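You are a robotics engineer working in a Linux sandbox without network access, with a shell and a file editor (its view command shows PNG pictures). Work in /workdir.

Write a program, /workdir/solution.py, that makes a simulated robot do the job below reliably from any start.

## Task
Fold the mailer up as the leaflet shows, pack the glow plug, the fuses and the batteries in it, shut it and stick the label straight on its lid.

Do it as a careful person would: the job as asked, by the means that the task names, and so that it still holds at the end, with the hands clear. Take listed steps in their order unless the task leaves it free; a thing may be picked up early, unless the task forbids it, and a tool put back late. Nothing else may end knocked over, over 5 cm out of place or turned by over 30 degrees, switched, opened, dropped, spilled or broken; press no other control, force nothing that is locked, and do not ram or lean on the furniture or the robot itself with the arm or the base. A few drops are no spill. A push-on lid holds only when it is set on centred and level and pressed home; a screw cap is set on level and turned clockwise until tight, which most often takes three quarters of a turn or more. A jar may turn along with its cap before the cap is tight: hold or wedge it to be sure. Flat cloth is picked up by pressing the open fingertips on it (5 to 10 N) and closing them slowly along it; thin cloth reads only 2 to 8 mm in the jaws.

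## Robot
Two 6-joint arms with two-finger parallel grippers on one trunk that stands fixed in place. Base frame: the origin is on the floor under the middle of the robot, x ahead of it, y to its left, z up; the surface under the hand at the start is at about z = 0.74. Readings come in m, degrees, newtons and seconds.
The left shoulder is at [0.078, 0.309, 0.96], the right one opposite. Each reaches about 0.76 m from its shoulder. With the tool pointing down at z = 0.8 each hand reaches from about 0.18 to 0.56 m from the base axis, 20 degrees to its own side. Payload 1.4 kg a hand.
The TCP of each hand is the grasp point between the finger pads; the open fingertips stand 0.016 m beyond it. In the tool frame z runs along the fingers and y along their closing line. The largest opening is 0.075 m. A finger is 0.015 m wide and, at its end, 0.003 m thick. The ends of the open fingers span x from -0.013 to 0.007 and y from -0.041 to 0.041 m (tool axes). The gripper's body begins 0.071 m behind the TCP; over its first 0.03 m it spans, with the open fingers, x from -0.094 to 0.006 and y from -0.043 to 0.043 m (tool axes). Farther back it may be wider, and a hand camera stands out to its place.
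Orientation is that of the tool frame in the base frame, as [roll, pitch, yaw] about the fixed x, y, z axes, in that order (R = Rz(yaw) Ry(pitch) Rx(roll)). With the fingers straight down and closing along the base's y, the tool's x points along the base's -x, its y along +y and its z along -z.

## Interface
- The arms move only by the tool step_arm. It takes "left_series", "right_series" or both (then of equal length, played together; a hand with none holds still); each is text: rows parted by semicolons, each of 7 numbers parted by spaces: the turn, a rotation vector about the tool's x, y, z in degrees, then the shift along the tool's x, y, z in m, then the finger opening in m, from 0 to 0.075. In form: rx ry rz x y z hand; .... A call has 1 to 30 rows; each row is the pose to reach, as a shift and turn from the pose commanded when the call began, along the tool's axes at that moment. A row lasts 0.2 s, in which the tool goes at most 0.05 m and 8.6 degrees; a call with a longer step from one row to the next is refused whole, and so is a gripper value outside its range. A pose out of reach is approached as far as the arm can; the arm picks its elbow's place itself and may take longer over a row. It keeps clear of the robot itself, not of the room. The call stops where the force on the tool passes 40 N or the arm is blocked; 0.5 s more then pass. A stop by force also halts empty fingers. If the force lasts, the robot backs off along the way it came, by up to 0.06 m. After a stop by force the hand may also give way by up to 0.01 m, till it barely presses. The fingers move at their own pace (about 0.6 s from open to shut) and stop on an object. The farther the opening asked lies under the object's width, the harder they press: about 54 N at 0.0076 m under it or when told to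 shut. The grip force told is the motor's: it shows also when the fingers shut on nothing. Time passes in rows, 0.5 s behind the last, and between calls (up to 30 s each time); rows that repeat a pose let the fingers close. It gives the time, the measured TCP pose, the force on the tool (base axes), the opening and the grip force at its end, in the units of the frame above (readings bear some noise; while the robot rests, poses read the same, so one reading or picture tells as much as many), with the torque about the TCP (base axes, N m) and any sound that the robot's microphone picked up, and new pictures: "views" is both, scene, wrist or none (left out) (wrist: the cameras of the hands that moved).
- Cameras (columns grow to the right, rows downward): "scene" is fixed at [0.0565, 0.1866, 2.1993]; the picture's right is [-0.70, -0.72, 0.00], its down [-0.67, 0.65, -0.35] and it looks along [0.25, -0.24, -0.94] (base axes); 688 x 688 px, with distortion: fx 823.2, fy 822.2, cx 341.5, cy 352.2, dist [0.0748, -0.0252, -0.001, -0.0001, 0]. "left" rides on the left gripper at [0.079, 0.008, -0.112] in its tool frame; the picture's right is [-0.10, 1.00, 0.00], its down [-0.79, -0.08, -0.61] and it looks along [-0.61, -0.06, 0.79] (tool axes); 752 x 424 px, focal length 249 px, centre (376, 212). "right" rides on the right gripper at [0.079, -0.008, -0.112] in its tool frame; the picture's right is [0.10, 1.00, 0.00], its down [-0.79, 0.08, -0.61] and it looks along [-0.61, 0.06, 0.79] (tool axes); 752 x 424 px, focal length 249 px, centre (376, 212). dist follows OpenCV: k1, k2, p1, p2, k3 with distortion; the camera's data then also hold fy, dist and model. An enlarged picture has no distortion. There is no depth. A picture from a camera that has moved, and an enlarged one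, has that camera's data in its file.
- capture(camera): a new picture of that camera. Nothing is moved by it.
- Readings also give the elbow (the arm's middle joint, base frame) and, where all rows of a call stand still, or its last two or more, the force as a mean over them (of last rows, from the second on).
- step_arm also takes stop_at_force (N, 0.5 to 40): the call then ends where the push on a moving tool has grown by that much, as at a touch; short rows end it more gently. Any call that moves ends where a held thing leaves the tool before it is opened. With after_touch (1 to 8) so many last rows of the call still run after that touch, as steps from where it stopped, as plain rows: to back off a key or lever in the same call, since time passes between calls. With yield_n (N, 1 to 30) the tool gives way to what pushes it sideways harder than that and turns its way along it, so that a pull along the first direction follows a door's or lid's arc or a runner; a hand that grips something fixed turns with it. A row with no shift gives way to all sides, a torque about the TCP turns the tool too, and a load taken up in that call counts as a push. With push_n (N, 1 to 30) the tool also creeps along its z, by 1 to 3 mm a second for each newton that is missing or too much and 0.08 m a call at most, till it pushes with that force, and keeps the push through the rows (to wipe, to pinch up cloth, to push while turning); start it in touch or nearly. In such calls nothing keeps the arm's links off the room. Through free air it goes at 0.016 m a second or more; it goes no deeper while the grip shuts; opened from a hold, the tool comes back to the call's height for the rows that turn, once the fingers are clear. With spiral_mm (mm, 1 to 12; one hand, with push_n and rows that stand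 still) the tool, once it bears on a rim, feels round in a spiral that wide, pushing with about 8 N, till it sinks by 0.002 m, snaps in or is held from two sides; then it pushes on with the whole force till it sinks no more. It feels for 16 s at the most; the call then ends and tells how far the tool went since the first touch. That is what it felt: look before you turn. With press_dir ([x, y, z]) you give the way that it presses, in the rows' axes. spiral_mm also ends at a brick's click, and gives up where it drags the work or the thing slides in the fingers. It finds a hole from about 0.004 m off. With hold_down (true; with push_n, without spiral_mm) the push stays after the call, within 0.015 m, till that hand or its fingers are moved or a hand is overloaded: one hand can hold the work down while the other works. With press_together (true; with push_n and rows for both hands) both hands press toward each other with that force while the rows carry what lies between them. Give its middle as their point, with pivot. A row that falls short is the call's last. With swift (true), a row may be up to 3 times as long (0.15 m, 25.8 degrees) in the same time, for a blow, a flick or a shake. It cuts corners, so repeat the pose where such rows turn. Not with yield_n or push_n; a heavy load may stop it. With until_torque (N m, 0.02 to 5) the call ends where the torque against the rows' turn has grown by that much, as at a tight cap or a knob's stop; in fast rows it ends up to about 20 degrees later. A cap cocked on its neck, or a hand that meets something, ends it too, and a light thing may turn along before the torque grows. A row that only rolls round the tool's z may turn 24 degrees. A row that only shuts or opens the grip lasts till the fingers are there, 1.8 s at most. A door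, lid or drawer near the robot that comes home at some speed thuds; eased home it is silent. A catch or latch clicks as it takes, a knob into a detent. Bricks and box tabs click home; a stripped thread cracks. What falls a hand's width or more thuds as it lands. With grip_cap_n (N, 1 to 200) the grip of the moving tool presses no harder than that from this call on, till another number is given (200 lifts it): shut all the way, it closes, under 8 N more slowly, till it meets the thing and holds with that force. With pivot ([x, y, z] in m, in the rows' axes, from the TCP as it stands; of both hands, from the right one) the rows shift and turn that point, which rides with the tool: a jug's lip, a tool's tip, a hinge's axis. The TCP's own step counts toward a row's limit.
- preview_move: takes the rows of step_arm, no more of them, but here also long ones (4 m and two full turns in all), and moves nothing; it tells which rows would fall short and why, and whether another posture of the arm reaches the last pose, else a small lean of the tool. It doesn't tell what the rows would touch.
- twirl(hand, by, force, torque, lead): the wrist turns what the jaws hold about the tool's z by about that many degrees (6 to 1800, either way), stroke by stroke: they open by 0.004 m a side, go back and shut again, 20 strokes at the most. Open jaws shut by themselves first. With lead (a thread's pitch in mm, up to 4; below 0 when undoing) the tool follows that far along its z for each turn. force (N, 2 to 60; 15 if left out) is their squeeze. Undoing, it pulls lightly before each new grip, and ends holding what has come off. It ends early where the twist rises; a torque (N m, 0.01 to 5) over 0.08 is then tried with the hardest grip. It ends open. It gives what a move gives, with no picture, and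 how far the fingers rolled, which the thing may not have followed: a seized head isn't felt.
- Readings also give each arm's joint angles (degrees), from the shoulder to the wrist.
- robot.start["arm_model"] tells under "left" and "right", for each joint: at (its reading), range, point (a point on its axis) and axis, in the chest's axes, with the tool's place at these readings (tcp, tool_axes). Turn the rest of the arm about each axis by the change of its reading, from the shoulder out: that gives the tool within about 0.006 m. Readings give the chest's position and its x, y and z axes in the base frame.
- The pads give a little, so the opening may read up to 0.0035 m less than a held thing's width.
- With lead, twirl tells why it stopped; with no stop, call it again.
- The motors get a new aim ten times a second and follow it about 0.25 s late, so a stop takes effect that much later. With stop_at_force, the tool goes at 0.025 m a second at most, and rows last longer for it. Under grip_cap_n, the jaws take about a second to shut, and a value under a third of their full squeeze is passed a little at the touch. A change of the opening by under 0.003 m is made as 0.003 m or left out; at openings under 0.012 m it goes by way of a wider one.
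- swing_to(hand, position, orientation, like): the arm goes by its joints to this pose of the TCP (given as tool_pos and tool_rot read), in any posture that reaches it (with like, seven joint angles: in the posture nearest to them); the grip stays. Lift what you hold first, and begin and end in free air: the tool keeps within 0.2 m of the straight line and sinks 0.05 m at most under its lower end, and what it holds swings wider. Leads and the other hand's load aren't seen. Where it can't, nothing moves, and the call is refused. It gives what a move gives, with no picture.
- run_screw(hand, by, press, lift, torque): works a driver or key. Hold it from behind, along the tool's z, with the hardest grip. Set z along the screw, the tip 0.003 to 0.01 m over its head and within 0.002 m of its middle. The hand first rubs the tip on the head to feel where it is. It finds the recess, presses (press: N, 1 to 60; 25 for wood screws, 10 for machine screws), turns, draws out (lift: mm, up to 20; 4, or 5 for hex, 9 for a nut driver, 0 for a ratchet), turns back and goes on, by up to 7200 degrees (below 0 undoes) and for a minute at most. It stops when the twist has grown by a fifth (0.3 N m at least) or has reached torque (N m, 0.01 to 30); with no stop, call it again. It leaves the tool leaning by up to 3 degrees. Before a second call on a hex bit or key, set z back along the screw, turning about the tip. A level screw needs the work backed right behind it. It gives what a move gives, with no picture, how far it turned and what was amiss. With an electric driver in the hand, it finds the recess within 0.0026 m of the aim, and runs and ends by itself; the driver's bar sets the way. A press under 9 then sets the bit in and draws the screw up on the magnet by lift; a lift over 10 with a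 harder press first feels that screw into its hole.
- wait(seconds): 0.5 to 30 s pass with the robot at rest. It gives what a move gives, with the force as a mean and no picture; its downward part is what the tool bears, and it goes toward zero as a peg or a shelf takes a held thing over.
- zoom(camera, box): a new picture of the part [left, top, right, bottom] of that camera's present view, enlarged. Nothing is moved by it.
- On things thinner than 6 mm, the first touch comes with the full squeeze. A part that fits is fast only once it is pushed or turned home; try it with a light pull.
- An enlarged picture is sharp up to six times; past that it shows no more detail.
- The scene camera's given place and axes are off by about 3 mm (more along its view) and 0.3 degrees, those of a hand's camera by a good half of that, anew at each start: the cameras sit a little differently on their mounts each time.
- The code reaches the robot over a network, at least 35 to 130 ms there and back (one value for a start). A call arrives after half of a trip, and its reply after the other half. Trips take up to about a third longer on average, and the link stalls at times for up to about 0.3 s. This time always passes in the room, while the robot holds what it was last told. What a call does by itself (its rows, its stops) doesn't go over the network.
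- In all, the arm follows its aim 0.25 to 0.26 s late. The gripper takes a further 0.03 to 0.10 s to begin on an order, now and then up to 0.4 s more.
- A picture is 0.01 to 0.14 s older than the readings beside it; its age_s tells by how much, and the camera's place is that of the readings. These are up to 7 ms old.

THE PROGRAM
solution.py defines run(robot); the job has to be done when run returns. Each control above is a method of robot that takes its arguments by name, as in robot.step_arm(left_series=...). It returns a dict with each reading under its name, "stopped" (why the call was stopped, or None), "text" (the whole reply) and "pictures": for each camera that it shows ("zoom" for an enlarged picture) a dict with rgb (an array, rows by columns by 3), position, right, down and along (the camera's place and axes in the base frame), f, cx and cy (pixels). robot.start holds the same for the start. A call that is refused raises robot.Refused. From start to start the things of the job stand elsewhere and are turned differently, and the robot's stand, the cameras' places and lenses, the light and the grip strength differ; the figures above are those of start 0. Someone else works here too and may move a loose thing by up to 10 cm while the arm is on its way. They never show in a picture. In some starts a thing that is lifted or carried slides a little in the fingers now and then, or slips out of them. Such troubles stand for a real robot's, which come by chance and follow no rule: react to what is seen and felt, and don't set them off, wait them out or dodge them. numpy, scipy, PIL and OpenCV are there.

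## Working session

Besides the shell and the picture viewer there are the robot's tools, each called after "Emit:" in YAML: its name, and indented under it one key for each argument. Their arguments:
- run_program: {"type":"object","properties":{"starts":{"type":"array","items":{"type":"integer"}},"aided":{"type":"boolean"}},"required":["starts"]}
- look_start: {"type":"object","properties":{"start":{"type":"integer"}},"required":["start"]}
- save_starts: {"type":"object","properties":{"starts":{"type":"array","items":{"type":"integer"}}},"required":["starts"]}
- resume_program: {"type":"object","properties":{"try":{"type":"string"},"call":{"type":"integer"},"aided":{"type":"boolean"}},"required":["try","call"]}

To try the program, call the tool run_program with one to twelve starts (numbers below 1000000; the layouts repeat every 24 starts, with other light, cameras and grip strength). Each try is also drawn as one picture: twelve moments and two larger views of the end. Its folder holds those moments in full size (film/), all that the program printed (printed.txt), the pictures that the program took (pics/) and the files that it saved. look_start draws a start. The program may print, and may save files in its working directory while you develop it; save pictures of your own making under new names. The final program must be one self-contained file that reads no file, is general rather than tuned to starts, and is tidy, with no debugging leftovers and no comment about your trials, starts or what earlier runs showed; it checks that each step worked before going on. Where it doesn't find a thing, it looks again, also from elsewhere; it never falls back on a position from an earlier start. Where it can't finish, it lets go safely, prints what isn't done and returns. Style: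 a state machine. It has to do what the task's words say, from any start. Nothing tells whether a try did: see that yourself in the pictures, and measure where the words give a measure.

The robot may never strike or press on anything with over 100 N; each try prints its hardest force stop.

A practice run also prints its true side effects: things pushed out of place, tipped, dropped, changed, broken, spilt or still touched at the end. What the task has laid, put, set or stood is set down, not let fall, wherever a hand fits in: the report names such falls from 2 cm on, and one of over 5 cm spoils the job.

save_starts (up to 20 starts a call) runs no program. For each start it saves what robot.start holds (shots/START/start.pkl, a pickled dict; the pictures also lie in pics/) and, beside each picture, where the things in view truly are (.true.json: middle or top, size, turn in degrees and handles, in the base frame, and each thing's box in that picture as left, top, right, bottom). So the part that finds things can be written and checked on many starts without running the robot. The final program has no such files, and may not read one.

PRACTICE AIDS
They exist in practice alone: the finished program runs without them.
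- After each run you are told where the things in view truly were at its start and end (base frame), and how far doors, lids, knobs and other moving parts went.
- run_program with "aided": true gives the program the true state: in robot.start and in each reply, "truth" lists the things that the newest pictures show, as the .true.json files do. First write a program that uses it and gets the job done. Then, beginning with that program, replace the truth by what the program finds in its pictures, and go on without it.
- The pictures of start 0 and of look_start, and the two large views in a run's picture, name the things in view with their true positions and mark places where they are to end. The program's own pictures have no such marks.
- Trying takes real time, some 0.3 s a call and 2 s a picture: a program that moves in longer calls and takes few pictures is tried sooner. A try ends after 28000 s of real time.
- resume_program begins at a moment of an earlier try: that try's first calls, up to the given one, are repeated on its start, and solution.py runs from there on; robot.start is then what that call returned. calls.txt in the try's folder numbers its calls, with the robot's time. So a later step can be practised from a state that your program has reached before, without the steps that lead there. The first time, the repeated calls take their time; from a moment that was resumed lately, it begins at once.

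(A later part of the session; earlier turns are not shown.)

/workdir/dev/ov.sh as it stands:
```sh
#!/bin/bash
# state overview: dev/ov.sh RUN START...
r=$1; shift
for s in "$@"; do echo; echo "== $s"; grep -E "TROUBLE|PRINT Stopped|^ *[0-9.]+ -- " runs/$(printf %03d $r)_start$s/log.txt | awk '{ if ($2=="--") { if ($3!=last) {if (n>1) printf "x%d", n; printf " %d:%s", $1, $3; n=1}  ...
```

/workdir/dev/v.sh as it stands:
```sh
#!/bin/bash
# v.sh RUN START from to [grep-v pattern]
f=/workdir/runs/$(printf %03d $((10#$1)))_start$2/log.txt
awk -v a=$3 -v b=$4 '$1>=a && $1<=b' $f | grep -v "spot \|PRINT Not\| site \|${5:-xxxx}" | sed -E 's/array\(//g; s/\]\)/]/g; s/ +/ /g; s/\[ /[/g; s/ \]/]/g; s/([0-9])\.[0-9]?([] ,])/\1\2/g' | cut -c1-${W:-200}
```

Emit:
run_program:
  starts: [87,88,89,90,91,93]
  aided: true

```text
start 87: the program ran to its end; ended at 1622 s after 1064 calls; force stops 0; side effects: none; picture: runs/083_start87/film.png
truly, at the start (base frame, m): mailer middle [0.526, 0.04, 0.741], turned 74.0 degrees; glow plug middle [0.348, 0.369, 0.749], turned -117.0 degrees; mailer inside top [0.522, 0.041, 0.743], turned 74.0 degrees; fuses middle [0.438, 0.427, 0.748], turned 154.0 degrees; batteries middle [0.582, 0.396, 0.748], turned 38.0 degrees; label middle [0.454, -0.271, 0.815], turned -93.0 degrees; mailer right lid wing middle [0.389, 0.185, 0.741], turned to 0.0 degrees (shut 90.0, open 0.0); label feeder middle [0.495, -0.273, 0.777], turned -93.0 degrees; mailer tuck flap middle [0.285, 0.107, 0.741], turned to -0.0 degrees (shut 90.0, open 0.0); mailer right back ear middle [0.475, 0.173, 0.741], turned to 0.0 degrees (shut 90.0, open 0.0); mailer lid middle [0.362, 0.085, 0.741], turned to -0.0 degrees (shut 90.0, open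 0.0); mailer back wall middle [0.443, 0.063, 0.741], turned to -0.0 degrees (shut 90.0, open 0.0); mailer right inner wall middle [0.576, 0.22, 0.741], turned to 0.0 degrees (shut 90.0, open 0.0); mailer right wall top middle [0.567, 0.189, 0.741], turned to 0.0 degrees (shut 90.0, open 0.0); mailer right outer wall middle [0.559, 0.158, 0.741], turned to -0.0 degrees (shut 90.0, open 0.0); mailer left inner wall middle [0.476, -0.14, 0.741], turned to 0.0 degrees (shut 90.0, open 0.0)
truly, at the end (base frame, m): mailer middle [0.432, -0.03, 0.741], turned -99.0 degrees; label middle [0.434, -0.041, 0.799], turned -100.0 degrees; label feeder middle [0.495, -0.273, 0.777], turned -93.0 degrees; mailer right wall top middle [0.418, -0.119, 0.8], turned to 80.0 degrees (shut 90.0, open 0.0); mailer left wall top middle [0.446, 0.059, 0.8], turned to 81.0 degrees (shut 90.0, open 0.0); mailer left front ear middle [0.415, 0.064, 0.769], turned to 89.5 degrees (shut 90.0, open 0.0); mailer right outer wall middle [0.417, -0.123, 0.771], turned to 89.6 degrees (shut 90.0, open 0.0); mailer right inner wall middle [0.418, -0.116, 0.772], turned to 99.2 degrees (shut 90.0, open 0.0); mailer right lid wing middle [0.42, -0.11, 0.776], turned to 93.1 degrees (shut 90.0, open 0.0); mailer left outer wall middle [0.447, 0.062, 0.771], turned to 89.6 degrees (shut 90.0, open 0.0); mailer left inner wall middle [0.446, 0.055, 0.772], turned to 98.2 degrees (shut 90.0, open 0.0); mailer left lid wing middle [0.445, 0.048, 0.776], turned to 95.7 degrees (shut 90.0, open 0.0); mailer front wall middle [0.376, -0.021, 0.77], turned to 89.5 degrees (shut 90.0, open 0.0); mailer tuck flap middle [0.379, -0.022, 0.769], turned to 88.0 degrees (shut 90.0, open 0.0); mailer lid middle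 [0.433, -0.03, 0.797], turned to 91.5 degrees (shut 90.0, open 0.0); mailer back wall middle [0.487, -0.039, 0.771], turned to 90.9 degrees (shut 90.0, open 0.0)
truly, parts that move: mailer right lid wing turns from 90 (shut) to 0 (open) degrees: 0 at the start, 0 to 159.4 on the way, 93.1 at the end; mailer tuck flap turns from 90 (shut) to 0 (open) degrees: -0 at the start, -0 to 117.3 on the way, 88 at the end; mailer right back ear turns from 90 (shut) to 0 (open) degrees: 0 at the start, 0 to 142 on the way, 89.5 at the end; mailer lid turns from 90 (shut) to 0 (open) degrees: -0 at the start, -9.5 to 91.5 on the way, 91.5 at the end; mailer back wall turns from 90 (shut) to 0 (open) degrees: -0 at the start, -0.1 to 131.9 on the way, 90.9 at the end; mailer right inner wall turns from 90 (shut) to 0 (open) degrees: 0 at the start, -1.5 to 104.4 on the way, 99.2 at the end; mailer right wall top turns from 90 (shut) to 0 (open) degrees: 0 at the start, -0.1 to 93.9 on the way, 80 at the end; mailer right outer wall turns from 90 (shut) to 0 (open) degrees: -0 at the start, -0.1 to 93.7 on the way, 89.6 at the end

start 88: the program ran to its end; ended at 1411 s after 946 calls; force stops 1, the hardest at 40 N; side effects: none; picture: runs/083_start88/film.png
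truly, at the start (base frame, m): mailer middle [0.468, 0.114, 0.741], turned 32.0 degrees; glow plug middle [0.573, 0.411, 0.749], turned -18.0 degrees; mailer inside top [0.465, 0.118, 0.743], turned 32.0 degrees; fuses middle [0.434, 0.454, 0.748], turned 2.0 degrees; batteries middle [0.527, 0.52, 0.748], turned 24.0 degrees; label middle [0.459, -0.262, 0.815], turned -77.0 degrees; mailer left inner wall middle [0.31, 0.014, 0.741], turned to 0.0 degrees (shut 90.0, open 0.0); mailer left wall top middle [0.337, 0.031, 0.741], turned to 0.0 degrees (shut 90.0, open 0.0); mailer left outer wall middle [0.364, 0.049, 0.741], turned to -0.0 degrees (shut 90.0, open 0.0); mailer left back ear middle [0.326, 0.124, 0.741], turned to 0.0 degrees (shut 90.0, open 0.0); mailer left front ear middle [0.416, -0.018, 0.741], turned to -0.0 degrees (shut 90.0, open 0.0); mailer left lid wing middle [0.289, 0.203, 0.741], turned to 0.0 degrees (shut 90.0, open 0.0); mailer back wall middle [0.422, 0.187, 0.741], turned to -0.0 degrees (shut 90.0, open 0.0); mailer front wall middle [0.513, 0.043, 0.741], turned to 0.0 degrees (shut 90.0, open 0.0); mailer lid middle [0.377, 0.257, 0.741], turned to -0.0 degrees (shut 90.0, open 0.0); mailer tuck flap middle [0.334, 0.325, 0.741], turned to -0.0 degrees (shut 90.0, open 0.0)
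truly, at the end (base frame, m): mailer middle [0.43, -0.018, 0.741], turned -96.0 degrees; label middle [0.437, -0.03, 0.8], turned -95.0 degrees; label feeder middle [0.498, -0.253, 0.777], turned -77.0 degrees; mailer right wall top middle [0.421, -0.107, 0.8], turned to 80.0 degrees (shut 90.0, open 0.0); mailer left wall top middle [0.44, 0.072, 0.799], turned to 92.7 degrees (shut 90.0, open 0.0); mailer left front ear middle [0.408, 0.075, 0.77], turned to 89.5 degrees (shut 90.0, open 0.0); mailer right front ear middle [0.389, -0.104, 0.77], turned to 89.5 degrees (shut 90.0, open 0.0); mailer right outer wall middle [0.421, -0.111, 0.771], turned to 89.6 degrees (shut 90.0, open 0.0); mailer left outer wall middle [0.44, 0.075, 0.771], turned to 89.5 degrees (shut 90.0, open 0.0); mailer right inner wall middle [0.421, -0.104, 0.772], turned to 99.2 degrees (shut 90.0, open 0.0); mailer right lid wing middle [0.423, -0.098, 0.776], turned to 92.8 degrees (shut 90.0, open 0.0); mailer left inner wall middle [0.439, 0.068, 0.771], turned to 86.6 degrees (shut 90.0, open 0.0); mailer left lid wing middle [0.439, 0.06, 0.776], turned to 99.1 degrees (shut 90.0, open 0.0); mailer front wall middle [0.374, -0.012, 0.77], turned to 89.1 degrees (shut 90.0, open 0.0); mailer tuck flap middle [0.377, -0.012, 0.77], turned to 88.0 degrees (shut 90.0, open 0.0); mailer lid middle [0.431, -0.018, 0.797], turned to 91.5 degrees (shut 90.0, open 0.0)
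truly, parts that move: mailer left inner wall turns from 90 (shut) to 0 (open) degrees: 0 at the start, -1.6 to 109 on the way, 86.6 at the end; mailer left wall top turns from 90 (shut) to 0 (open) degrees: 0 at the start, 0 to 99.3 on the way, 92.7 at the end; mailer left outer wall turns from 90 (shut) to 0 (open) degrees: -0 at the start, -0 to 90.5 on the way, 89.5 at the end; mailer left back ear turns from 90 (shut) to 0 (open) degrees: 0 at the start, 0 to 154.6 on the way, 89.5 at the end; mailer left front ear turns from 90 (shut) to 0 (open) degrees: -0 at the start, -3 to 166.6 on the way, 89.5 at the end; mailer left lid wing turns from 90 (shut) to 0 (open) degrees: 0 at the start, 0 to 172 on the way, 99.1 at the end; mailer back wall turns from 90 (shut) to 0 (open) degrees: -0 at the start, -0 to 133.1 on the way, 90.7 at the end; mailer front wall turns from 90 (shut) to 0 (open) degrees: 0 at the start, 0 to 136.1 on the way, 89.1 at the end

start 89: the program ran to its end; ended at 1551 s after 991 calls; force stops 0; side effects: none; picture: runs/083_start89/film.png
truly, at the start (base frame, m): mailer middle [0.44, 0.1, 0.741], turned 34.0 degrees; glow plug middle [0.41, 0.392, 0.749], turned -175.0 degrees; mailer inside top [0.438, 0.104, 0.743], turned 34.0 degrees; fuses middle [0.553, 0.447, 0.748], turned -180.0 degrees; batteries middle [0.413, 0.481, 0.748], turned 6.0 degrees; label middle [0.59, -0.283, 0.815], turned -59.0 degrees; mailer left inner wall middle [0.285, -0.004, 0.741], turned to 0.0 degrees (shut 90.0, open 0.0); mailer left wall top middle [0.312, 0.014, 0.741], turned to 0.0 degrees (shut 90.0, open 0.0); mailer left outer wall middle [0.338, 0.032, 0.741], turned to -0.0 degrees (shut 90.0, open 0.0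); mailer left back ear middle [0.298, 0.106, 0.741], turned to 0.0 degrees (shut 90.0, open 0.0); mailer left front ear middle [0.392, -0.034, 0.741], turned to -0.0 degrees (shut 90.0, open 0.0); mailer left lid wing middle [0.259, 0.184, 0.741], turned to 0.0 degrees (shut 90.0, open 0.0); mailer back wall middle [0.392, 0.171, 0.741], turned to -0.0 degrees (shut 90.0, open 0.0); mailer front wall middle [0.488, 0.03, 0.741], turned to 0.0 degrees (shut 90.0, open 0.0); mailer lid middle [0.345, 0.241, 0.741], turned to -0.0 degrees (shut 90.0, open 0.0); mailer tuck flap middle [0.3, 0.307, 0.741], turned to -0.0 degrees (shut 90.0, open 0.0)
truly, at the end (base frame, m): mailer middle [0.434, -0.094, 0.741], turned -93.0 degrees; label middle [0.434, -0.102, 0.799], turned -93.0 degrees; mailer right wall top middle [0.429, -0.184, 0.8], turned to 81.6 degrees (shut 90.0, open 0.0); mailer left wall top middle [0.439, -0.004, 0.8], turned to 85.6 degrees (shut 90.0, open 0.0); mailer right outer wall middle [0.429, -0.187, 0.771], turned to 89.6 degrees (shut 90.0, open 0.0); mailer right inner wall middle [0.429, -0.18, 0.772], turned to 97.6 degrees (shut 90.0, open 0.0); mailer right lid wing middle [0.43, -0.175, 0.776], turned to 91.4 degrees (shut 90.0, open 0.0); mailer left outer wall middle [0.44, -0.001, 0.771], turned to 89.5 degrees (shut 90.0, open 0.0); mailer left inner wall middle [0.439, -0.008, 0.772], turned to 93.7 degrees (shut 90.0, open 0.0); mailer left lid wing middle [0.439, -0.012, 0.776], turned to 90.5 degrees (shut 90.0, open 0.0); mailer front wall middle [0.377, -0.091, 0.77], turned to 89.3 degrees (shut 90.0, open 0.0); mailer tuck flap middle [0.38, -0.091, 0.769], turned to 88.0 degrees (shut 90.0, open 0.0); mailer lid middle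 [0.435, -0.094, 0.797], turned to 91.5 degrees (shut 90.0, open 0.0); label feeder middle [0.625, -0.262, 0.777], turned -59.0 degrees; mailer back wall middle [0.49, -0.097, 0.771], turned to 90.9 degrees (shut 90.0, open 0.0)
truly, parts that move: mailer left inner wall turns from 90 (shut) to 0 (open) degrees: 0 at the start, -1.1 to 106.7 on the way, 93.7 at the end; mailer left wall top turns from 90 (shut) to 0 (open) degrees: 0 at the start, 0 to 99.6 on the way, 85.6 at the end; mailer left outer wall turns from 90 (shut) to 0 (open) degrees: -0 at the start, -0 to 90.5 on the way, 89.5 at the end; mailer left back ear turns from 90 (shut) to 0 (open) degrees: 0 at the start, 0 to 141.9 on the way, 89.5 at the end; mailer left front ear turns from 90 (shut) to 0 (open) degrees: -0 at the start, -1.7 to 157.6 on the way, 89.5 at the end; mailer left lid wing turns from 90 (shut) to 0 (open) degrees: 0 at the start, 0 to 158.8 on the way, 90.5 at the end; mailer back wall turns from 90 (shut) to 0 (open) degrees: -0 at the start, -0 to 131.5 on the way, 90.9 at the end; mailer front wall turns from 90 (shut) to 0 (open) degrees: 0 at the start, 0 to 135.3 on the way, 89.3 at the end

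start 90: the program ran to its end; ended at 429 s after 434 calls; force stops 0; side effects: none; picture: runs/083_start90/film.png
truly, at the start (base frame, m): mailer middle [0.488, 0.048, 0.741], turned 88.0 degrees; glow plug middle [0.277, 0.226, 0.749], turned -159.0 degrees; mailer inside top [0.484, 0.048, 0.743], turned 88.0 degrees; fuses middle [0.302, 0.39, 0.748], turned -84.0 degrees; batteries middle [0.366, 0.423, 0.748], turned -70.0 degrees; label middle [0.478, -0.397, 0.815], turned -104.0 degrees; mailer right lid wing middle [0.322, 0.158, 0.741], turned to 0.0 degrees (shut 90.0, open 0.0); mailer right back ear middle [0.408, 0.166, 0.741], turned to 0.0 degrees (shut 90.0, open 0.0); label feeder middle [0.517, -0.407, 0.777], turned -104.0 degrees; mailer right inner wall middle [0.496, 0.234, 0.741], turned to 0.0 degrees (shut 90.0, open 0.0); mailer right wall top middle [0.494, 0.202, 0.741], turned to 0.0 degrees (shut 90.0, open 0.0); mailer lid middle [0.318, 0.055, 0.741], turned to -0.0 degrees (shut 90.0, open 0.0); mailer right outer wall middle [0.493, 0.17, 0.741], turned to -0.0 degrees (shut 90.0, open 0.0); mailer tuck flap middle [0.238, 0.058, 0.741], turned to -0.0 degrees (shut 90.0, open 0.0); mailer back wall middle [0.402, 0.051, 0.741], turned to -0.0 degrees (shut 90.0, open 0.0); mailer right front ear middle [0.577, 0.159, 0.741], turned to -0.0 degrees (shut 90.0, open 0.0)
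truly, at the end (base frame, m): mailer middle [0.453, 0.103, 0.742], turned 91.0 degrees; glow plug middle [0.521, 0.406, 0.749], turned -159.0 degrees; mailer inside top [0.449, 0.103, 0.743], turned 91.0 degrees; fuses middle [0.302, 0.39, 0.748], turned -84.0 degrees; batteries middle [0.366, 0.423, 0.748], turned -70.0 degrees; label middle [0.478, -0.397, 0.815], turned -104.0 degrees; mailer left inner wall middle [0.456, -0.084, 0.742], turned to -0.0 degrees (shut 90.0, open 0.0); mailer right inner wall middle [0.451, 0.289, 0.742], turned to -0.0 degrees (shut 90.0, open 0.0); mailer left back ear middle [0.371, -0.013, 0.742], turned to 0.0 degrees (shut 90.0, open 0.0); mailer left lid wing middle [0.284, -0.003, 0.742], turned to 0.0 degrees (shut 90.0, open 0.0); mailer right back ear middle [0.368, 0.217, 0.742], turned to 0.0 degrees (shut 90.0, open 0.0); mailer right lid wing middle [0.282, 0.204, 0.742], turned to 0.0 degrees (shut 90.0, open 0.0); mailer left wall top middle [0.455, -0.052, 0.742], turned to -0.0 degrees (shut 90.0, open 0.0); mailer right wall top middle [0.452, 0.258, 0.742], turned to -0.0 degrees (shut 90.0, open 0.0); mailer left outer wall middle [0.455, -0.02, 0.742], turned to 0.0 degrees (shut 90.0, open 0.0); mailer right outer wall middle [0.452, 0.225, 0.742], turned to 0.0 degrees (shut 90.0, open 0.0)
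truly, parts that move: mailer right lid wing turns from 90 (shut) to 0 (open) degrees: 0 at the start, 0 to 0 on the way, 0 at the end; mailer right back ear turns from 90 (shut) to 0 (open) degrees: 0 at the start, 0 to 0 on the way, 0 at the end; mailer right inner wall turns from 90 (shut) to 0 (open) degrees: 0 at the start, 0 to 0 on the way, -0 at the end; mailer right wall top turns from 90 (shut) to 0 (open) degrees: 0 at the start, 0 to 0 on the way, -0 at the end; mailer lid turns from 90 (shut) to 0 (open) degrees: -0 at the start, -0 to -0 on the way, -0 at the end; mailer right outer wall turns from 90 (shut) to 0 (open) degrees: -0 at the start, -0 to -0 on the way, 0 at the end; mailer tuck flap turns from 90 (shut) to 0 (open) degrees: -0 at the start, -0 to -0 on the way, -0 at the end; mailer back wall turns from 90 (shut) to 0 (open) degrees: -0 at the start, -0 to -0 on the way, -0 at the end

start 91: the program ran to its end; ended at 1328 s after 786 calls; force stops 0; side effects: none; picture: runs/083_start91/film.png
truly, at the start (base frame, m): mailer middle [0.417, -0.001, 0.741], turned -123.0 degrees; glow plug middle [0.359, 0.457, 0.749], turned -142.0 degrees; mailer inside top [0.42, -0.003, 0.743], turned -123.0 degrees; fuses middle [0.342, 0.332, 0.748], turned 22.0 degrees; batteries middle [0.631, 0.27, 0.748], turned 143.0 degrees; label middle [0.596, -0.271, 0.815], turned -122.0 degrees; mailer left front ear middle [0.408, 0.141, 0.741], turned to -0.0 degrees (shut 90.0, open 0.0); mailer left inner wall middle [0.518, 0.156, 0.741], turned to 0.0 degrees (shut 90.0, open 0.0); mailer left wall top middle [0.501, 0.129, 0.741], turned to 0.0 degrees (shut 90.0, open 0.0); mailer left outer wall middle [0.483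, 0.102, 0.741], turned to -0.0 degrees (shut 90.0, open 0.0); mailer front wall middle [0.345, 0.046, 0.741], turned to 0.0 degrees (shut 90.0, open 0.0); mailer right inner wall middle [0.316, -0.157, 0.741], turned to 0.0 degrees (shut 90.0, open 0.0); mailer right wall top middle [0.333, -0.131, 0.741], turned to 0.0 degrees (shut 90.0, open 0.0); mailer right back ear middle [0.425, -0.143, 0.741], turned to 0.0 degrees (shut 90.0, open 0.0); mailer left back ear middle [0.55, 0.05, 0.741], turned to 0.0 degrees (shut 90.0, open 0.0); mailer right outer wall middle [0.35, -0.104, 0.741], turned to -0.0 degrees (shut 90.0, open 0.0)
truly, at the end (base frame, m): mailer middle [0.426, 0.109, 0.741], turned -86.0 degrees; glow plug middle [0.365, 0.536, 0.749], turned -141.0 degrees; mailer inside top [0.43, 0.109, 0.743], turned -86.0 degrees; fuses middle [0.506, 0.464, 0.748], turned 23.0 degrees; batteries middle [0.575, 0.366, 0.748], turned 143.0 degrees; label middle [0.596, -0.271, 0.815], turned -122.0 degrees; mailer left inner wall middle [0.413, 0.294, 0.751], turned to -0.6 degrees (shut 90.0, open 0.0); mailer right wall top middle [0.434, -0.02, 0.79], turned to 39.3 degrees (shut 90.0, open 0.0); mailer left wall top middle [0.415, 0.263, 0.745], turned to 7.1 degrees (shut 90.0, open 0.0); mailer right inner wall middle [0.432, 0.007, 0.803], turned to 71.2 degrees (shut 90.0, open 0.0); mailer right front ear middle [0.394, 0.012, 0.774], turned to 80.7 degrees (shut 90.0, open 0.0); mailer left front ear middle [0.382, 0.195, 0.774], turned to 91.0 degrees (shut 90.0, open 0.0); mailer right outer wall middle [0.433, -0.002, 0.764], turned to 51.5 degrees (shut 90.0, open 0.0); mailer left outer wall middle [0.417, 0.231, 0.743], turned to 3.2 degrees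 (shut 90.0, open 0.0); mailer left lid wing middle [0.508, 0.218, 0.85], turned to 0.1 degrees (shut 90.0, open 0.0); mailer left back ear middle [0.46, 0.204, 0.775], turned to 84.5 degrees (shut 90.0, open 0.0)
truly, parts that move: mailer left front ear turns from 90 (shut) to 0 (open) degrees: -0 at the start, -4.6 to 158.8 on the way, 91 at the end; mailer left inner wall turns from 90 (shut) to 0 (open) degrees: 0 at the start, -0.6 to 14.4 on the way, -0.6 at the end; mailer left wall top turns from 90 (shut) to 0 (open) degrees: 0 at the start, -0.1 to 26 on the way, 7.1 at the end; mailer left outer wall turns from 90 (shut) to 0 (open) degrees: -0 at the start, -0 to 16.6 on the way, 3.2 at the end; mailer front wall turns from 90 (shut) to 0 (open) degrees: 0 at the start, 0 to 137 on the way, 91.9 at the end; mailer right inner wall turns from 90 (shut) to 0 (open) degrees: 0 at the start, -0.5 to 118.9 on the way, 71.2 at the end; mailer right wall top turns from 90 (shut) to 0 (open) degrees: 0 at the start, 0 to 73.8 on the way, 39.3 at the end; mailer right back ear turns from 90 (shut) to 0 (open) degrees: 0 at the start, -0.1 to 137.2 on the way, 89.6 at the end

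start 93: the program ran to its end; ended at 959 s after 574 calls; force stops 0; side effects: none; picture: runs/083_start93/film.png
truly, at the start (base frame, m): mailer middle [0.479, 0.113, 0.741], turned 30.0 degrees; glow plug middle [0.571, 0.367, 0.749], turned -19.0 degrees; mailer inside top [0.477, 0.117, 0.743], turned 30.0 degrees; fuses middle [0.349, 0.496, 0.748], turned 96.0 degrees; batteries middle [0.561, 0.467, 0.748], turned -168.0 degrees; label middle [0.654, -0.166, 0.815], turned -102.0 degrees; mailer tuck flap middle [0.353, 0.329, 0.741], turned to -0.0 degrees (shut 90.0, open 0.0); mailer left inner wall middle [0.318, 0.019, 0.741], turned to 0.0 degrees (shut 90.0, open 0.0); mailer left wall top middle [0.345, 0.035, 0.741], turned to -0.0 degrees (shut 90.0, open 0.0); mailer lid middle [0.393, 0.26, 0.741], turned to -0.0 degrees (shut 90.0, open 0.0); mailer left outer wall middle [0.373, 0.052, 0.741], turned to -0.0 degrees (shut 90.0, open 0.0); mailer left back ear middle [0.337, 0.128, 0.741], turned to 0.0 degrees (shut 90.0, open 0.0); mailer left lid wing middle [0.304, 0.208, 0.741], turned to 0.0 degrees (shut 90.0, open 0.0); mailer right lid wing middle [0.482, 0.313, 0.741], turned to 0.0 degrees (shut 90.0, open 0.0); mailer left front ear middle [0.422, -0.017, 0.741], turned to -0.0 degrees (shut 90.0, open 0.0); mailer back wall middle [0.436, 0.187, 0.741], turned to -0.0 degrees (shut 90.0, open 0.0)
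truly, at the end (base frame, m): mailer middle [0.424, 0.092, 0.741], turned -85.0 degrees; glow plug middle [0.449, 0.461, 0.749], turned -18.0 degrees; mailer inside top [0.428, 0.092, 0.743], turned -85.0 degrees; fuses middle [0.349, 0.496, 0.748], turned 96.0 degrees; batteries middle [0.561, 0.467, 0.748], turned -168.0 degrees; label middle [0.654, -0.166, 0.815], turned -102.0 degrees; mailer left inner wall middle [0.408, 0.277, 0.751], turned to -0.3 degrees (shut 90.0, open 0.0); mailer right wall top middle [0.434, -0.037, 0.79], turned to 43.8 degrees (shut 90.0, open 0.0); mailer left wall top middle [0.41, 0.246, 0.743], turned to 13.7 degrees (shut 90.0, open 0.0); mailer right inner wall middle [0.432, -0.009, 0.802], turned to 67.6 degrees (shut 90.0, open 0.0); mailer right front ear middle [0.393, -0.002, 0.774], turned to 86.1 degrees (shut 90.0, open 0.0); mailer left front ear middle [0.378, 0.178, 0.774], turned to 90.6 degrees (shut 90.0, open 0.0); mailer left outer wall middle [0.413, 0.214, 0.742], turned to 0.5 degrees (shut 90.0, open 0.0); mailer right outer wall middle [0.433, -0.019, 0.764], turned to 51.5 degrees (shut 90.0, open 0.0); mailer left lid wing middle [0.504, 0.203, 0.85], turned to 0.1 degrees (shut 90.0, open 0.0); mailer left back ear middle [0.456, 0.188, 0.775], turned to 84.3 degrees (shut 90.0, open 0.0)
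truly, parts that move: mailer tuck flap turns from 90 (shut) to 0 (open) degrees: -0 at the start, -0 to 44.7 on the way, 20.3 at the end; mailer left inner wall turns from 90 (shut) to 0 (open) degrees: 0 at the start, -0.6 to 14.9 on the way, -0.3 at the end; mailer left wall top turns from 90 (shut) to 0 (open) degrees: -0 at the start, -0 to 37.3 on the way, 13.7 at the end; mailer lid turns from 90 (shut) to 0 (open) degrees: -0 at the start, -1.1 to 13.7 on the way, -0.4 at the end; mailer left outer wall turns from 90 (shut) to 0 (open) degrees: -0 at the start, -0 to 12.6 on the way, 0.5 at the end; mailer left back ear turns from 90 (shut) to 0 (open) degrees: 0 at the start, -0.1 to 144.6 on the way, 84.3 at the end; mailer left lid wing turns from 90 (shut) to 0 (open) degrees: 0 at the start, 0 to 0.1 on the way, 0.1 at the end; mailer right lid wing turns from 90 (shut) to 0 (open) degrees: 0 at the start, 0 to 0 on the way, 0 at the end
```

```bash
cd /workdir; dev/ov.sh 83 87 88 89 90 91 93
```

```text
== 87
 7:survey 12:lay_plan 42:move_carton 67:move_mailerx5 278:raise_wallsx4 435:move_mailer 467:fold_earsx4 601:move_carton 628:move_mailer 661:roll_sidesx7 947:move_mailer 979:pack 1000:set_carton_in 1021:check_packingx3 1055:packx3 1104:set_carton_in 1111:check_packing 1139:pack 1162:set_carton_in 1169:check_packing 1227:fold_wingsx5 1497:fold_flap 1526:shut_lid 1561:peel_label 1591:lay_label 1614:smooth_label 1621:finish
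== 88
 8:survey 28:move_carton 61:move_mailer 139:raise_walls 165:move_mailer
    178.2 TROUBLE raise_walls stopped in row 1 (left hand): the force on the tool passed its limit at 40 N (the readings are from after the stop); the commanded pose is now t
 178:raise_walls 193:recover 237:raise_wallsx3 330:move_mailer 362:fold_earsx4 481:roll_sidesx2 539:move_mailer 570:roll_sidesx7 867:move_mailer 900:pack 924:set_carton_in 940:check_packingx2 961:pack 984:set_carton_in 990:check_packing 1015:pack 1036:set_carton_in 1043:check_packing 1095:fold_wingsx4 1298:fold_flap 1323:shut_lid 1357:peel_label 1382:lay_label 1404:smooth_label 1410:finish
== 89
 8:survey 34:move_carton 65:move_mailer 149:raise_wallsx4 310:move_mailer 342:fold_earsx4 461:roll_sidesx3
    573.6 TROUBLE roll_sides the mailer is not to be seen
 573:roll_sides 599:recover 657:roll_sidesx6 968:move_mailer 1005:pack 1028:set_carton_in 1044:check_packingx2 1068:pack 1088:set_carton_in 1094:check_packing 1121:pack 1141:set_carton_in 1148:check_packing 1203:fold_wingsx3 1395:fold_flap 1424:shut_lid 1455:move_mailer 1470:peel_labelx2 1522:lay_label 1543:smooth_label 1549:finish
== 90
 7:survey 12:lay_plan 44:move_carton 66:move_mailerx20
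    417.8 PRINT Stopped: moving the mailer: it does not succeed

== 91
 7:survey 12:lay_plan 37:move_cartonx2 95:move_mailerx4 230:raise_wallsx2 297:move_mailer 337:raise_wallsx2 402:move_carton 434:raise_wallsx2 496:move_mailer 535:fold_earsx3 636:move_mailer 667:fold_earsx2 729:roll_sidesx8
    1315.2 PRINT Stopped: bending the right outer to 250 degrees: it does not succeed

== 93
 8:survey 13:lay_plan 38:move_carton 63:move_mailer 125:raise_walls 150:move_mailer 219:raise_wallsx3 314:move_mailer 344:fold_earsx2 398:move_mailer 429:fold_earsx2 487:roll_sidesx9
    947.4 PRINT Stopped: bending the right outer to 250 degrees: it does not succeed
```

```bash
cd /workdir && W=175 dev/v.sh 83 93 545 720 "tracks\|landed\|haul\|!card\|!hands" | head -60
```

```text
549 see38 lr ok 925/56 d0,1,-0
553 hold l [-34 -9 4] aim [-35 -2 6] F [-5 -4 18] | fr=67 ba=56 RF=86 Rto=8 LF=90 LB=84 Lto=14 @423,86,-90 t0
556 touch right outer [-3 0 -0] F [1 -3 3]
559 stroke 72/70 off 2 push 1 out 0 r [98 -1 108] aim [103 -0 109] F [2 -4 -0] | fr=67 ba=56 RF=86 RB=78 Rou=72 Rto=26 Rin=9 LF=90 LB=84 @423,86,-90 t0
562 dwell r [98 -2 108] aim [103 -0 109] F [1 -2 0] | fr=67 ba=56 RF=86 RB=79 Rou=73 Rto=25 Rin=9 LF=90 LB=84 @423,86,-90 t0
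568 see39 lr ok 910/79 d3,-0,-0 Rou=39() Rin=-1(2)
568 -- roll_sides | Rou=39 @427,87,-89 @423,85,-90 t0 c371
578 see40 lr ok 668/76 d-0,2,0 Lto=20(14) Lin=-5(-0)
582 clamped l [-80 0 51] aim [-76 0 49] F [-0 0 15] w 11 | fr=89 ba=86 Rin=2 LF=88 LB=83 Lto=14 @425,85,-90 t0
583 see41 lr ok 514/65 d0,-0,-0 fr=90(89) RB=76() Rou=34() Lto=19(14) Lin=-6(-0)
590 touch right outer [-4 -2 0] F [1 -2 2]
596 curled r [90 -1 40] aim [87 -0 46] F [0 -1 3] w 34 | RF=90 RB=90 Rou=90 Rto=82 Rin=80 LF=87 LB=81 Lto=14 @424,85,-90 t0
598 rolled r [81 -2 13] aim [84 0 16] F [0 -1 3] w 29 | RF=89 RB=89 Rou=89 Rto=74 Rin=90 LF=87 LB=81 Lto=14 @425,85,-89 t0
602 squeezed r [86 -4 13] aim [81 -2 13] F [5 -3 0] w 8 | RF=90 RB=90 Rou=90 Rto=69 Rin=111 LF=86 LB=80 Lto=14 @424,85,-90 t0
605 regripped 8 r [86 -4 14] aim [86 -4 13] F [0 1 0] w 9 | RF=90 RB=90 Rou=90 Rto=70 Rin=110 LF=86 LB=80 Lto=14 @424,85,-90 t0
606 slid r [88 -6 10] aim [86 -4 11] F [2 -0 26] w 9 | RF=90 RB=90 Rou=90 Rto=71 Rin=109 LF=86 LB=80 Lto=14 @424,85,-90 t0
611 squeezed r [86 -4 12] aim [81 -2 13] F [5 -3 0] w 8 | RF=90 RB=90 Rou=90 Rto=72 Rin=108 LF=85 LB=80 Lto=14 @425,85,-89 t0
614 regripped 6 r [88 -4 13] aim [86 -4 12] F [-3 2 0] w 9 | RF=90 RB=90 Rou=90 Rto=70 Rin=110 LF=85 LB=80 Lto=14 @425,85,-89 t0
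616 slid r [89 -6 10] aim [86 -4 10] F [1 -2 26] w 9 | RF=90 RB=90 Rou=90 Rto=70 Rin=110 LF=85 LB=79 Lto=14 @425,85,-89 t0
620 squeezed r [86 -3 14] aim [81 -2 13] F [5 -3 2] w 8 | RF=90 RB=90 Rou=90 Rto=70 Rin=110 LF=84 LB=79 Lto=14 @426,85,-89 t0
624 regripped 10 r [89 -1 14] aim [86 -3 14] F [-3 1 -0] w 8 | RF=90 RB=90 Rou=90 Rto=69 Rin=111 LF=84 LB=78 Lto=14 @426,84,-89 t0
625 slid r [90 -3 13] aim [86 -3 12] F [1 -2 26] w 8 | RF=90 RB=90 Rou=90 Rto=69 Rin=111 LF=84 LB=78 Lto=14 @426,84,-89 t0
630 squeezed r [87 -3 15] aim [81 -2 13] F [5 -4 1] w 8 | RF=90 RB=90 Rou=90 Rto=70 Rin=111 LF=83 LB=78 Lto=14 @426,84,-89 t0
633 regripped 5 r [89 -2 15] aim [87 -3 15] F [-1 1 0] w 8 | RF=90 RB=90 Rou=90 Rto=70 Rin=110 LF=83 LB=77 Lto=14 @426,84,-89 t0
635 slid r [91 -4 13] aim [87 -3 13] F [1 -2 26] w 8 | RF=90 RB=90 Rou=90 Rto=71 Rin=109 LF=83 LB=77 Lto=14 @426,84,-89 t0
640 squeezed r [87 -3 15] aim [81 -2 13] F [4 -4 1] w 8 | RF=90 RB=90 Rou=90 Rto=68 Rin=112 LF=82 LB=77 Lto=14 @426,83,-89 t0
644 regripped 8 r [90 -2 15] aim [87 -3 15] F [-0 0 -0] w 8 | RF=90 RB=90 Rou=90 Rto=69 Rin=111 LF=82 LB=77 Lto=14 @426,83,-89 t0
646 slid r [92 -4 14] aim [87 -3 13] F [0 -1 25] w 8 | RF=90 RB=90 Rou=90 Rto=70 Rin=110 LF=82 LB=76 Lto=14 @426,83,-89 t0
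651 up r [87 4 126] aim [91 -1 125] F [0 -0 -0] w 36 | RF=88 Rto=44 Rin=66 LF=81 LB=76 Lou=3 Lto=14 @426,81,-89 t3
653 see42 lr ok 584/74 d2,-2,1 fr=79() ba=74() Rou=49(51) Rto=49(44) Rin=65(66) LF=90(80) LB=84(75) Lto=21(14)
664 see43 lr ok 513/35 d-1,1,0 Rou=54(51) Rto=49(44) Rin=62(66) LF=89(80) LB=84(75) Lto=19(14) Lin=-5(-0)
664 -- roll_sides | fr=77 ba=74 Rou=54(51) Rto=49(44) Rin=62(66) LF=89(80) LB=84(75) @429,87,-88 @426,81,-89 t0 c422
676 see44 lr ok 636/65 d0,-1,-0 RB=73(74) Rou=50(51) Rto=45(44) Rin=65(66) LF=88(80) LB=81(75) Lto=19(14)
681 clamped l [-78 -0 56] aim [-78 0 54] F [-2 0 16] w 26 | RF=88 Rou=48 Rto=44 Rin=66 LF=85 LB=79 Lto=14 @426,81,-89 t0
682 see45 lr ok 484/78 d0,0,-0 fr=92() ba=85() Rou=46(48) Rto=42(44) Rin=68(66) Lto=19(14) Lin=-6(-0)
689 touch right outer [-5 0 8] F [1 -2 4]
697 curled r [87 5 65] aim [87 -0 46] F [3 -5 13] w 35 | RF=89 RB=129 Rou=78 Rto=41 Rin=72 LF=86 LB=80 @426,81,-88 t0
703 curled r [90 5 63] aim [87 -0 46] F [2 -4 11] w 33 | RF=87 RB=87 Rou=76 Rto=40 Rin=79 LF=87 LB=81 @426,81,-88 t0
708 up r [83 8 129] aim [87 0 125] F [1 -0 -0] w 36 | Rto=44 Rin=66 LF=86 LB=81 Lto=14 @426,81,-88 t0
710 see46 lr ok 622/66 d0,-0,1 fr=78() ba=73() RB=42(75) Rto=49(44) Rin=65(66)
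```

```bash
cd /workdir && for s in 87 88 89 91 93; do echo == $s; grep -E "curled|rolled|slid|heard|TROUBLE" runs/083_start$s/log.txt | sed -E 's/ +/ /g; s/\[ /[/g; s/ \]/]/g; s/([0-9])\.[0-9]?([] ,])/\1\2/g; s/ aim \[[^]]*\]//; s/ @.*//; s/ (RF|RB|LF|LB|fl|li)=[-0-9]+//g' | grep -v "slid" | cut -c1-120 | head -14; done
```

```text
== 87
752 curled r [92 1 71] F [5 -5 13] w 34 | Rou=92 Rto=78 Rin=15 Lto=11
759 curled r [90 1 71] F [4 -6 11] w 33 | Rou=94 Rto=68 Rin=22 Lto=11
808 curled r [94 -0 39] F [3 -2 2] w 33 | Rou=90 Rto=89 Rin=73 Lto=11
809 rolled r [84 1 28] F [2 -1 6] w 27 | Rou=90 Rto=94 Rin=66 Lto=11
822 TEXT heard: click, click
895 curled l [-82 -3 44] F [2 0 5] w 34 | fr=90 Rou=90 Rto=80 Rin=99 Lou=90 Lto=100 Lin=36
896 rolled l [-78 -0 18] F [0 -1 7] w 29 | fr=90 Rou=90 Rto=80 Rin=99 Lou=90 Lto=99 Lin=59
904 TEXT heard: click, click
== 88
178 TROUBLE raise_walls stopped in row 1 (left hand): the force on the tool passed its limit at 40 N (the readings are f
627 curled r [82 7 72] F [3 -4 11] w 34 | fr=91 Rou=90 Rto=78 Rin=23
634 curled r [80 6 76] F [3 -5 13] w 34 | fr=85 ba=68 Rou=92 Rto=58 Rin=27
682 curled r [95 8 72] F [4 -4 11] w 34 | Rou=90 Rto=90 Rin=16 Lto=10
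688 curled r [92 10 72] F [4 -5 13] w 33 | fr=85 Rou=90 Rto=88 Rin=16
739 curled r [89 2 44] F [2 -3 3] w 34 | Rou=89 Rto=93 Rin=63 Lto=10
740 rolled r [79 2 25] F [4 -3 4] w 29 | fr=90 Rou=90 Rto=99 Rin=60
748 TEXT heard: click, click
821 curled l [-85 -2 44] F [0 -2 3] w 34 | fr=90 Rou=90 Rto=80 Rin=99 Lou=90 Lto=99 Lin=36
823 rolled l [-82 1 21] F [-0 -4 11] w 28 | fr=90 Rou=90 Rto=80 Rin=99 Lou=90 Lto=99 Lin=59
830 TEXT heard: click, click
== 89
561 curled r [109 -8 46] F [4 -5 8] w 33 | Rou=54 Rto=38 Rin=7 Lto=9
564 rolled r [87 -0 19] F [1 0 3] w 29 | fr=91 ba=56 Rou=11 Rto=68 Rin=14
573 TROUBLE roll_sides the mailer is not to be seen
686 curled r [109 -13 39] F [3 -4 5] w 33 | Rou=57 Rto=60 Rin=4 Lto=9
690 rolled r [98 -7 44] F [3 -6 19] w 28 | Rou=66 Rto=52 Lto=9
773 curled r [106 7 65] F [5 -4 11] w 34 | Rou=92 Rto=53 Rin=2 Lto=9
779 curled r [104 7 65] F [5 -5 11] w 34 | Rou=94 Rto=52 Rin=2 Lto=9
829 curled r [85 2 43] F [1 -2 2] w 34 | Rou=88 Rto=85 Rin=57 Lto=9
831 rolled r [82 1 23] F [2 -1 5] w 29 | Rou=90 Rto=99 Rin=60 Lto=9
839 TEXT heard: click, click
912 curled l [-85 -3 42] F [1 -2 3] w 34 | fr=88 Rou=90 Rto=82 Rin=98 Lou=90 Lto=100 Lin=36
914 rolled l [-83 1 21] F [-0 -3 10] w 28 | fr=88 Rou=90 Rto=82 Rin=98 Lou=90 Lto=99 Lin=59
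925 TEXT heard: click, click
== 91
832 curled r [92 -0 40] F [1 -1 3] w 34 | Rou=90 Rto=74 Rin=92 Lto=7
833 rolled r [83 -2 14] F [0 -0 3] w 27 | Rou=89 Rto=71 Rin=95 Lto=7
940 curled r [84 2 61] F [2 -3 9] w 34 | Rou=84 Rto=26 Rin=90 Lou=3
946 curled r [90 0 42] F [-0 -0 2] w 34 | Rou=88 Rto=49 Rin=103 Lou=3 Lto=7
948 rolled r [86 -5 11] F [1 -1 3] w 29 | Rou=89 Rto=58 Rin=104 Lou=3 Lto=7
1052 curled r [84 5 65] F [2 -4 11] w 34 | Rou=82 Rto=25 Rin=89 Lou=3
1059 curled r [85 5 60] F [2 -4 9] w 34 | Rou=81 Rto=30 Rin=93 Lou=3
1110 curled r [86 5 62] F [2 -4 10] w 34 | Rou=82 Rto=25 Rin=90 Lou=3
1117 curled r [88 4 58] F [1 -4 8] w 34 | Rou=80 Rto=32 Rin=91 Lou=3
1119 rolled r [85 -2 12] F [1 -0 2] w 29 | Rou=89 Rto=59 Rin=105 Lou=3 Lto=7
1233 curled r [85 4 63] F [3 -4 10] w 34 | Rou=81 Rto=27 Rin=89 Lou=3
1240 curled r [86 4 58] F [0 -3 7] w 34 | Rou=81 Rto=30 Rin=96 Lou=3
1241 rolled r [84 -4 11] F [3 -3 2] w 27 | Rou=89 Rto=59 Rin=107 Lou=3 Lto=7
== 93
596 curled r [90 -1 40] F [0 -1 3] w 34 | Rou=90 Rto=82 Rin=80 Lto=14
598 rolled r [81 -2 13] F [0 -1 3] w 29 | Rou=89 Rto=74 Rin=90 Lto=14
697 curled r [87 5 65] F [3 -5 13] w 35 | Rou=78 Rto=41 Rin=72
703 curled r [90 5 63] F [2 -4 11] w 33 | Rou=76 Rto=40 Rin=79
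756 curled r [88 4 65] F [2 -5 12] w 35 | Rou=76 Rto=43 Rin=72
763 curled r [90 5 64] F [2 -5 11] w 33 | Rou=76 Rto=40 Rin=79
814 curled r [85 6 65] F [2 -5 12] w 34 | Rou=80 Rto=32 Rin=81
820 curled r [84 5 59] F [2 -4 8] w 34 | Rou=82 Rto=35 Rin=89
822 rolled r [82 -4 12] F [2 -2 2] w 29 | Rou=89 Rto=66 Rin=98 Lto=14
922 curled r [89 5 66] F [2 -5 12] w 35 | Rou=77 Rto=42 Rin=72
928 curled r [90 5 64] F [2 -5 12] w 33 | Rou=77 Rto=40 Rin=79
```

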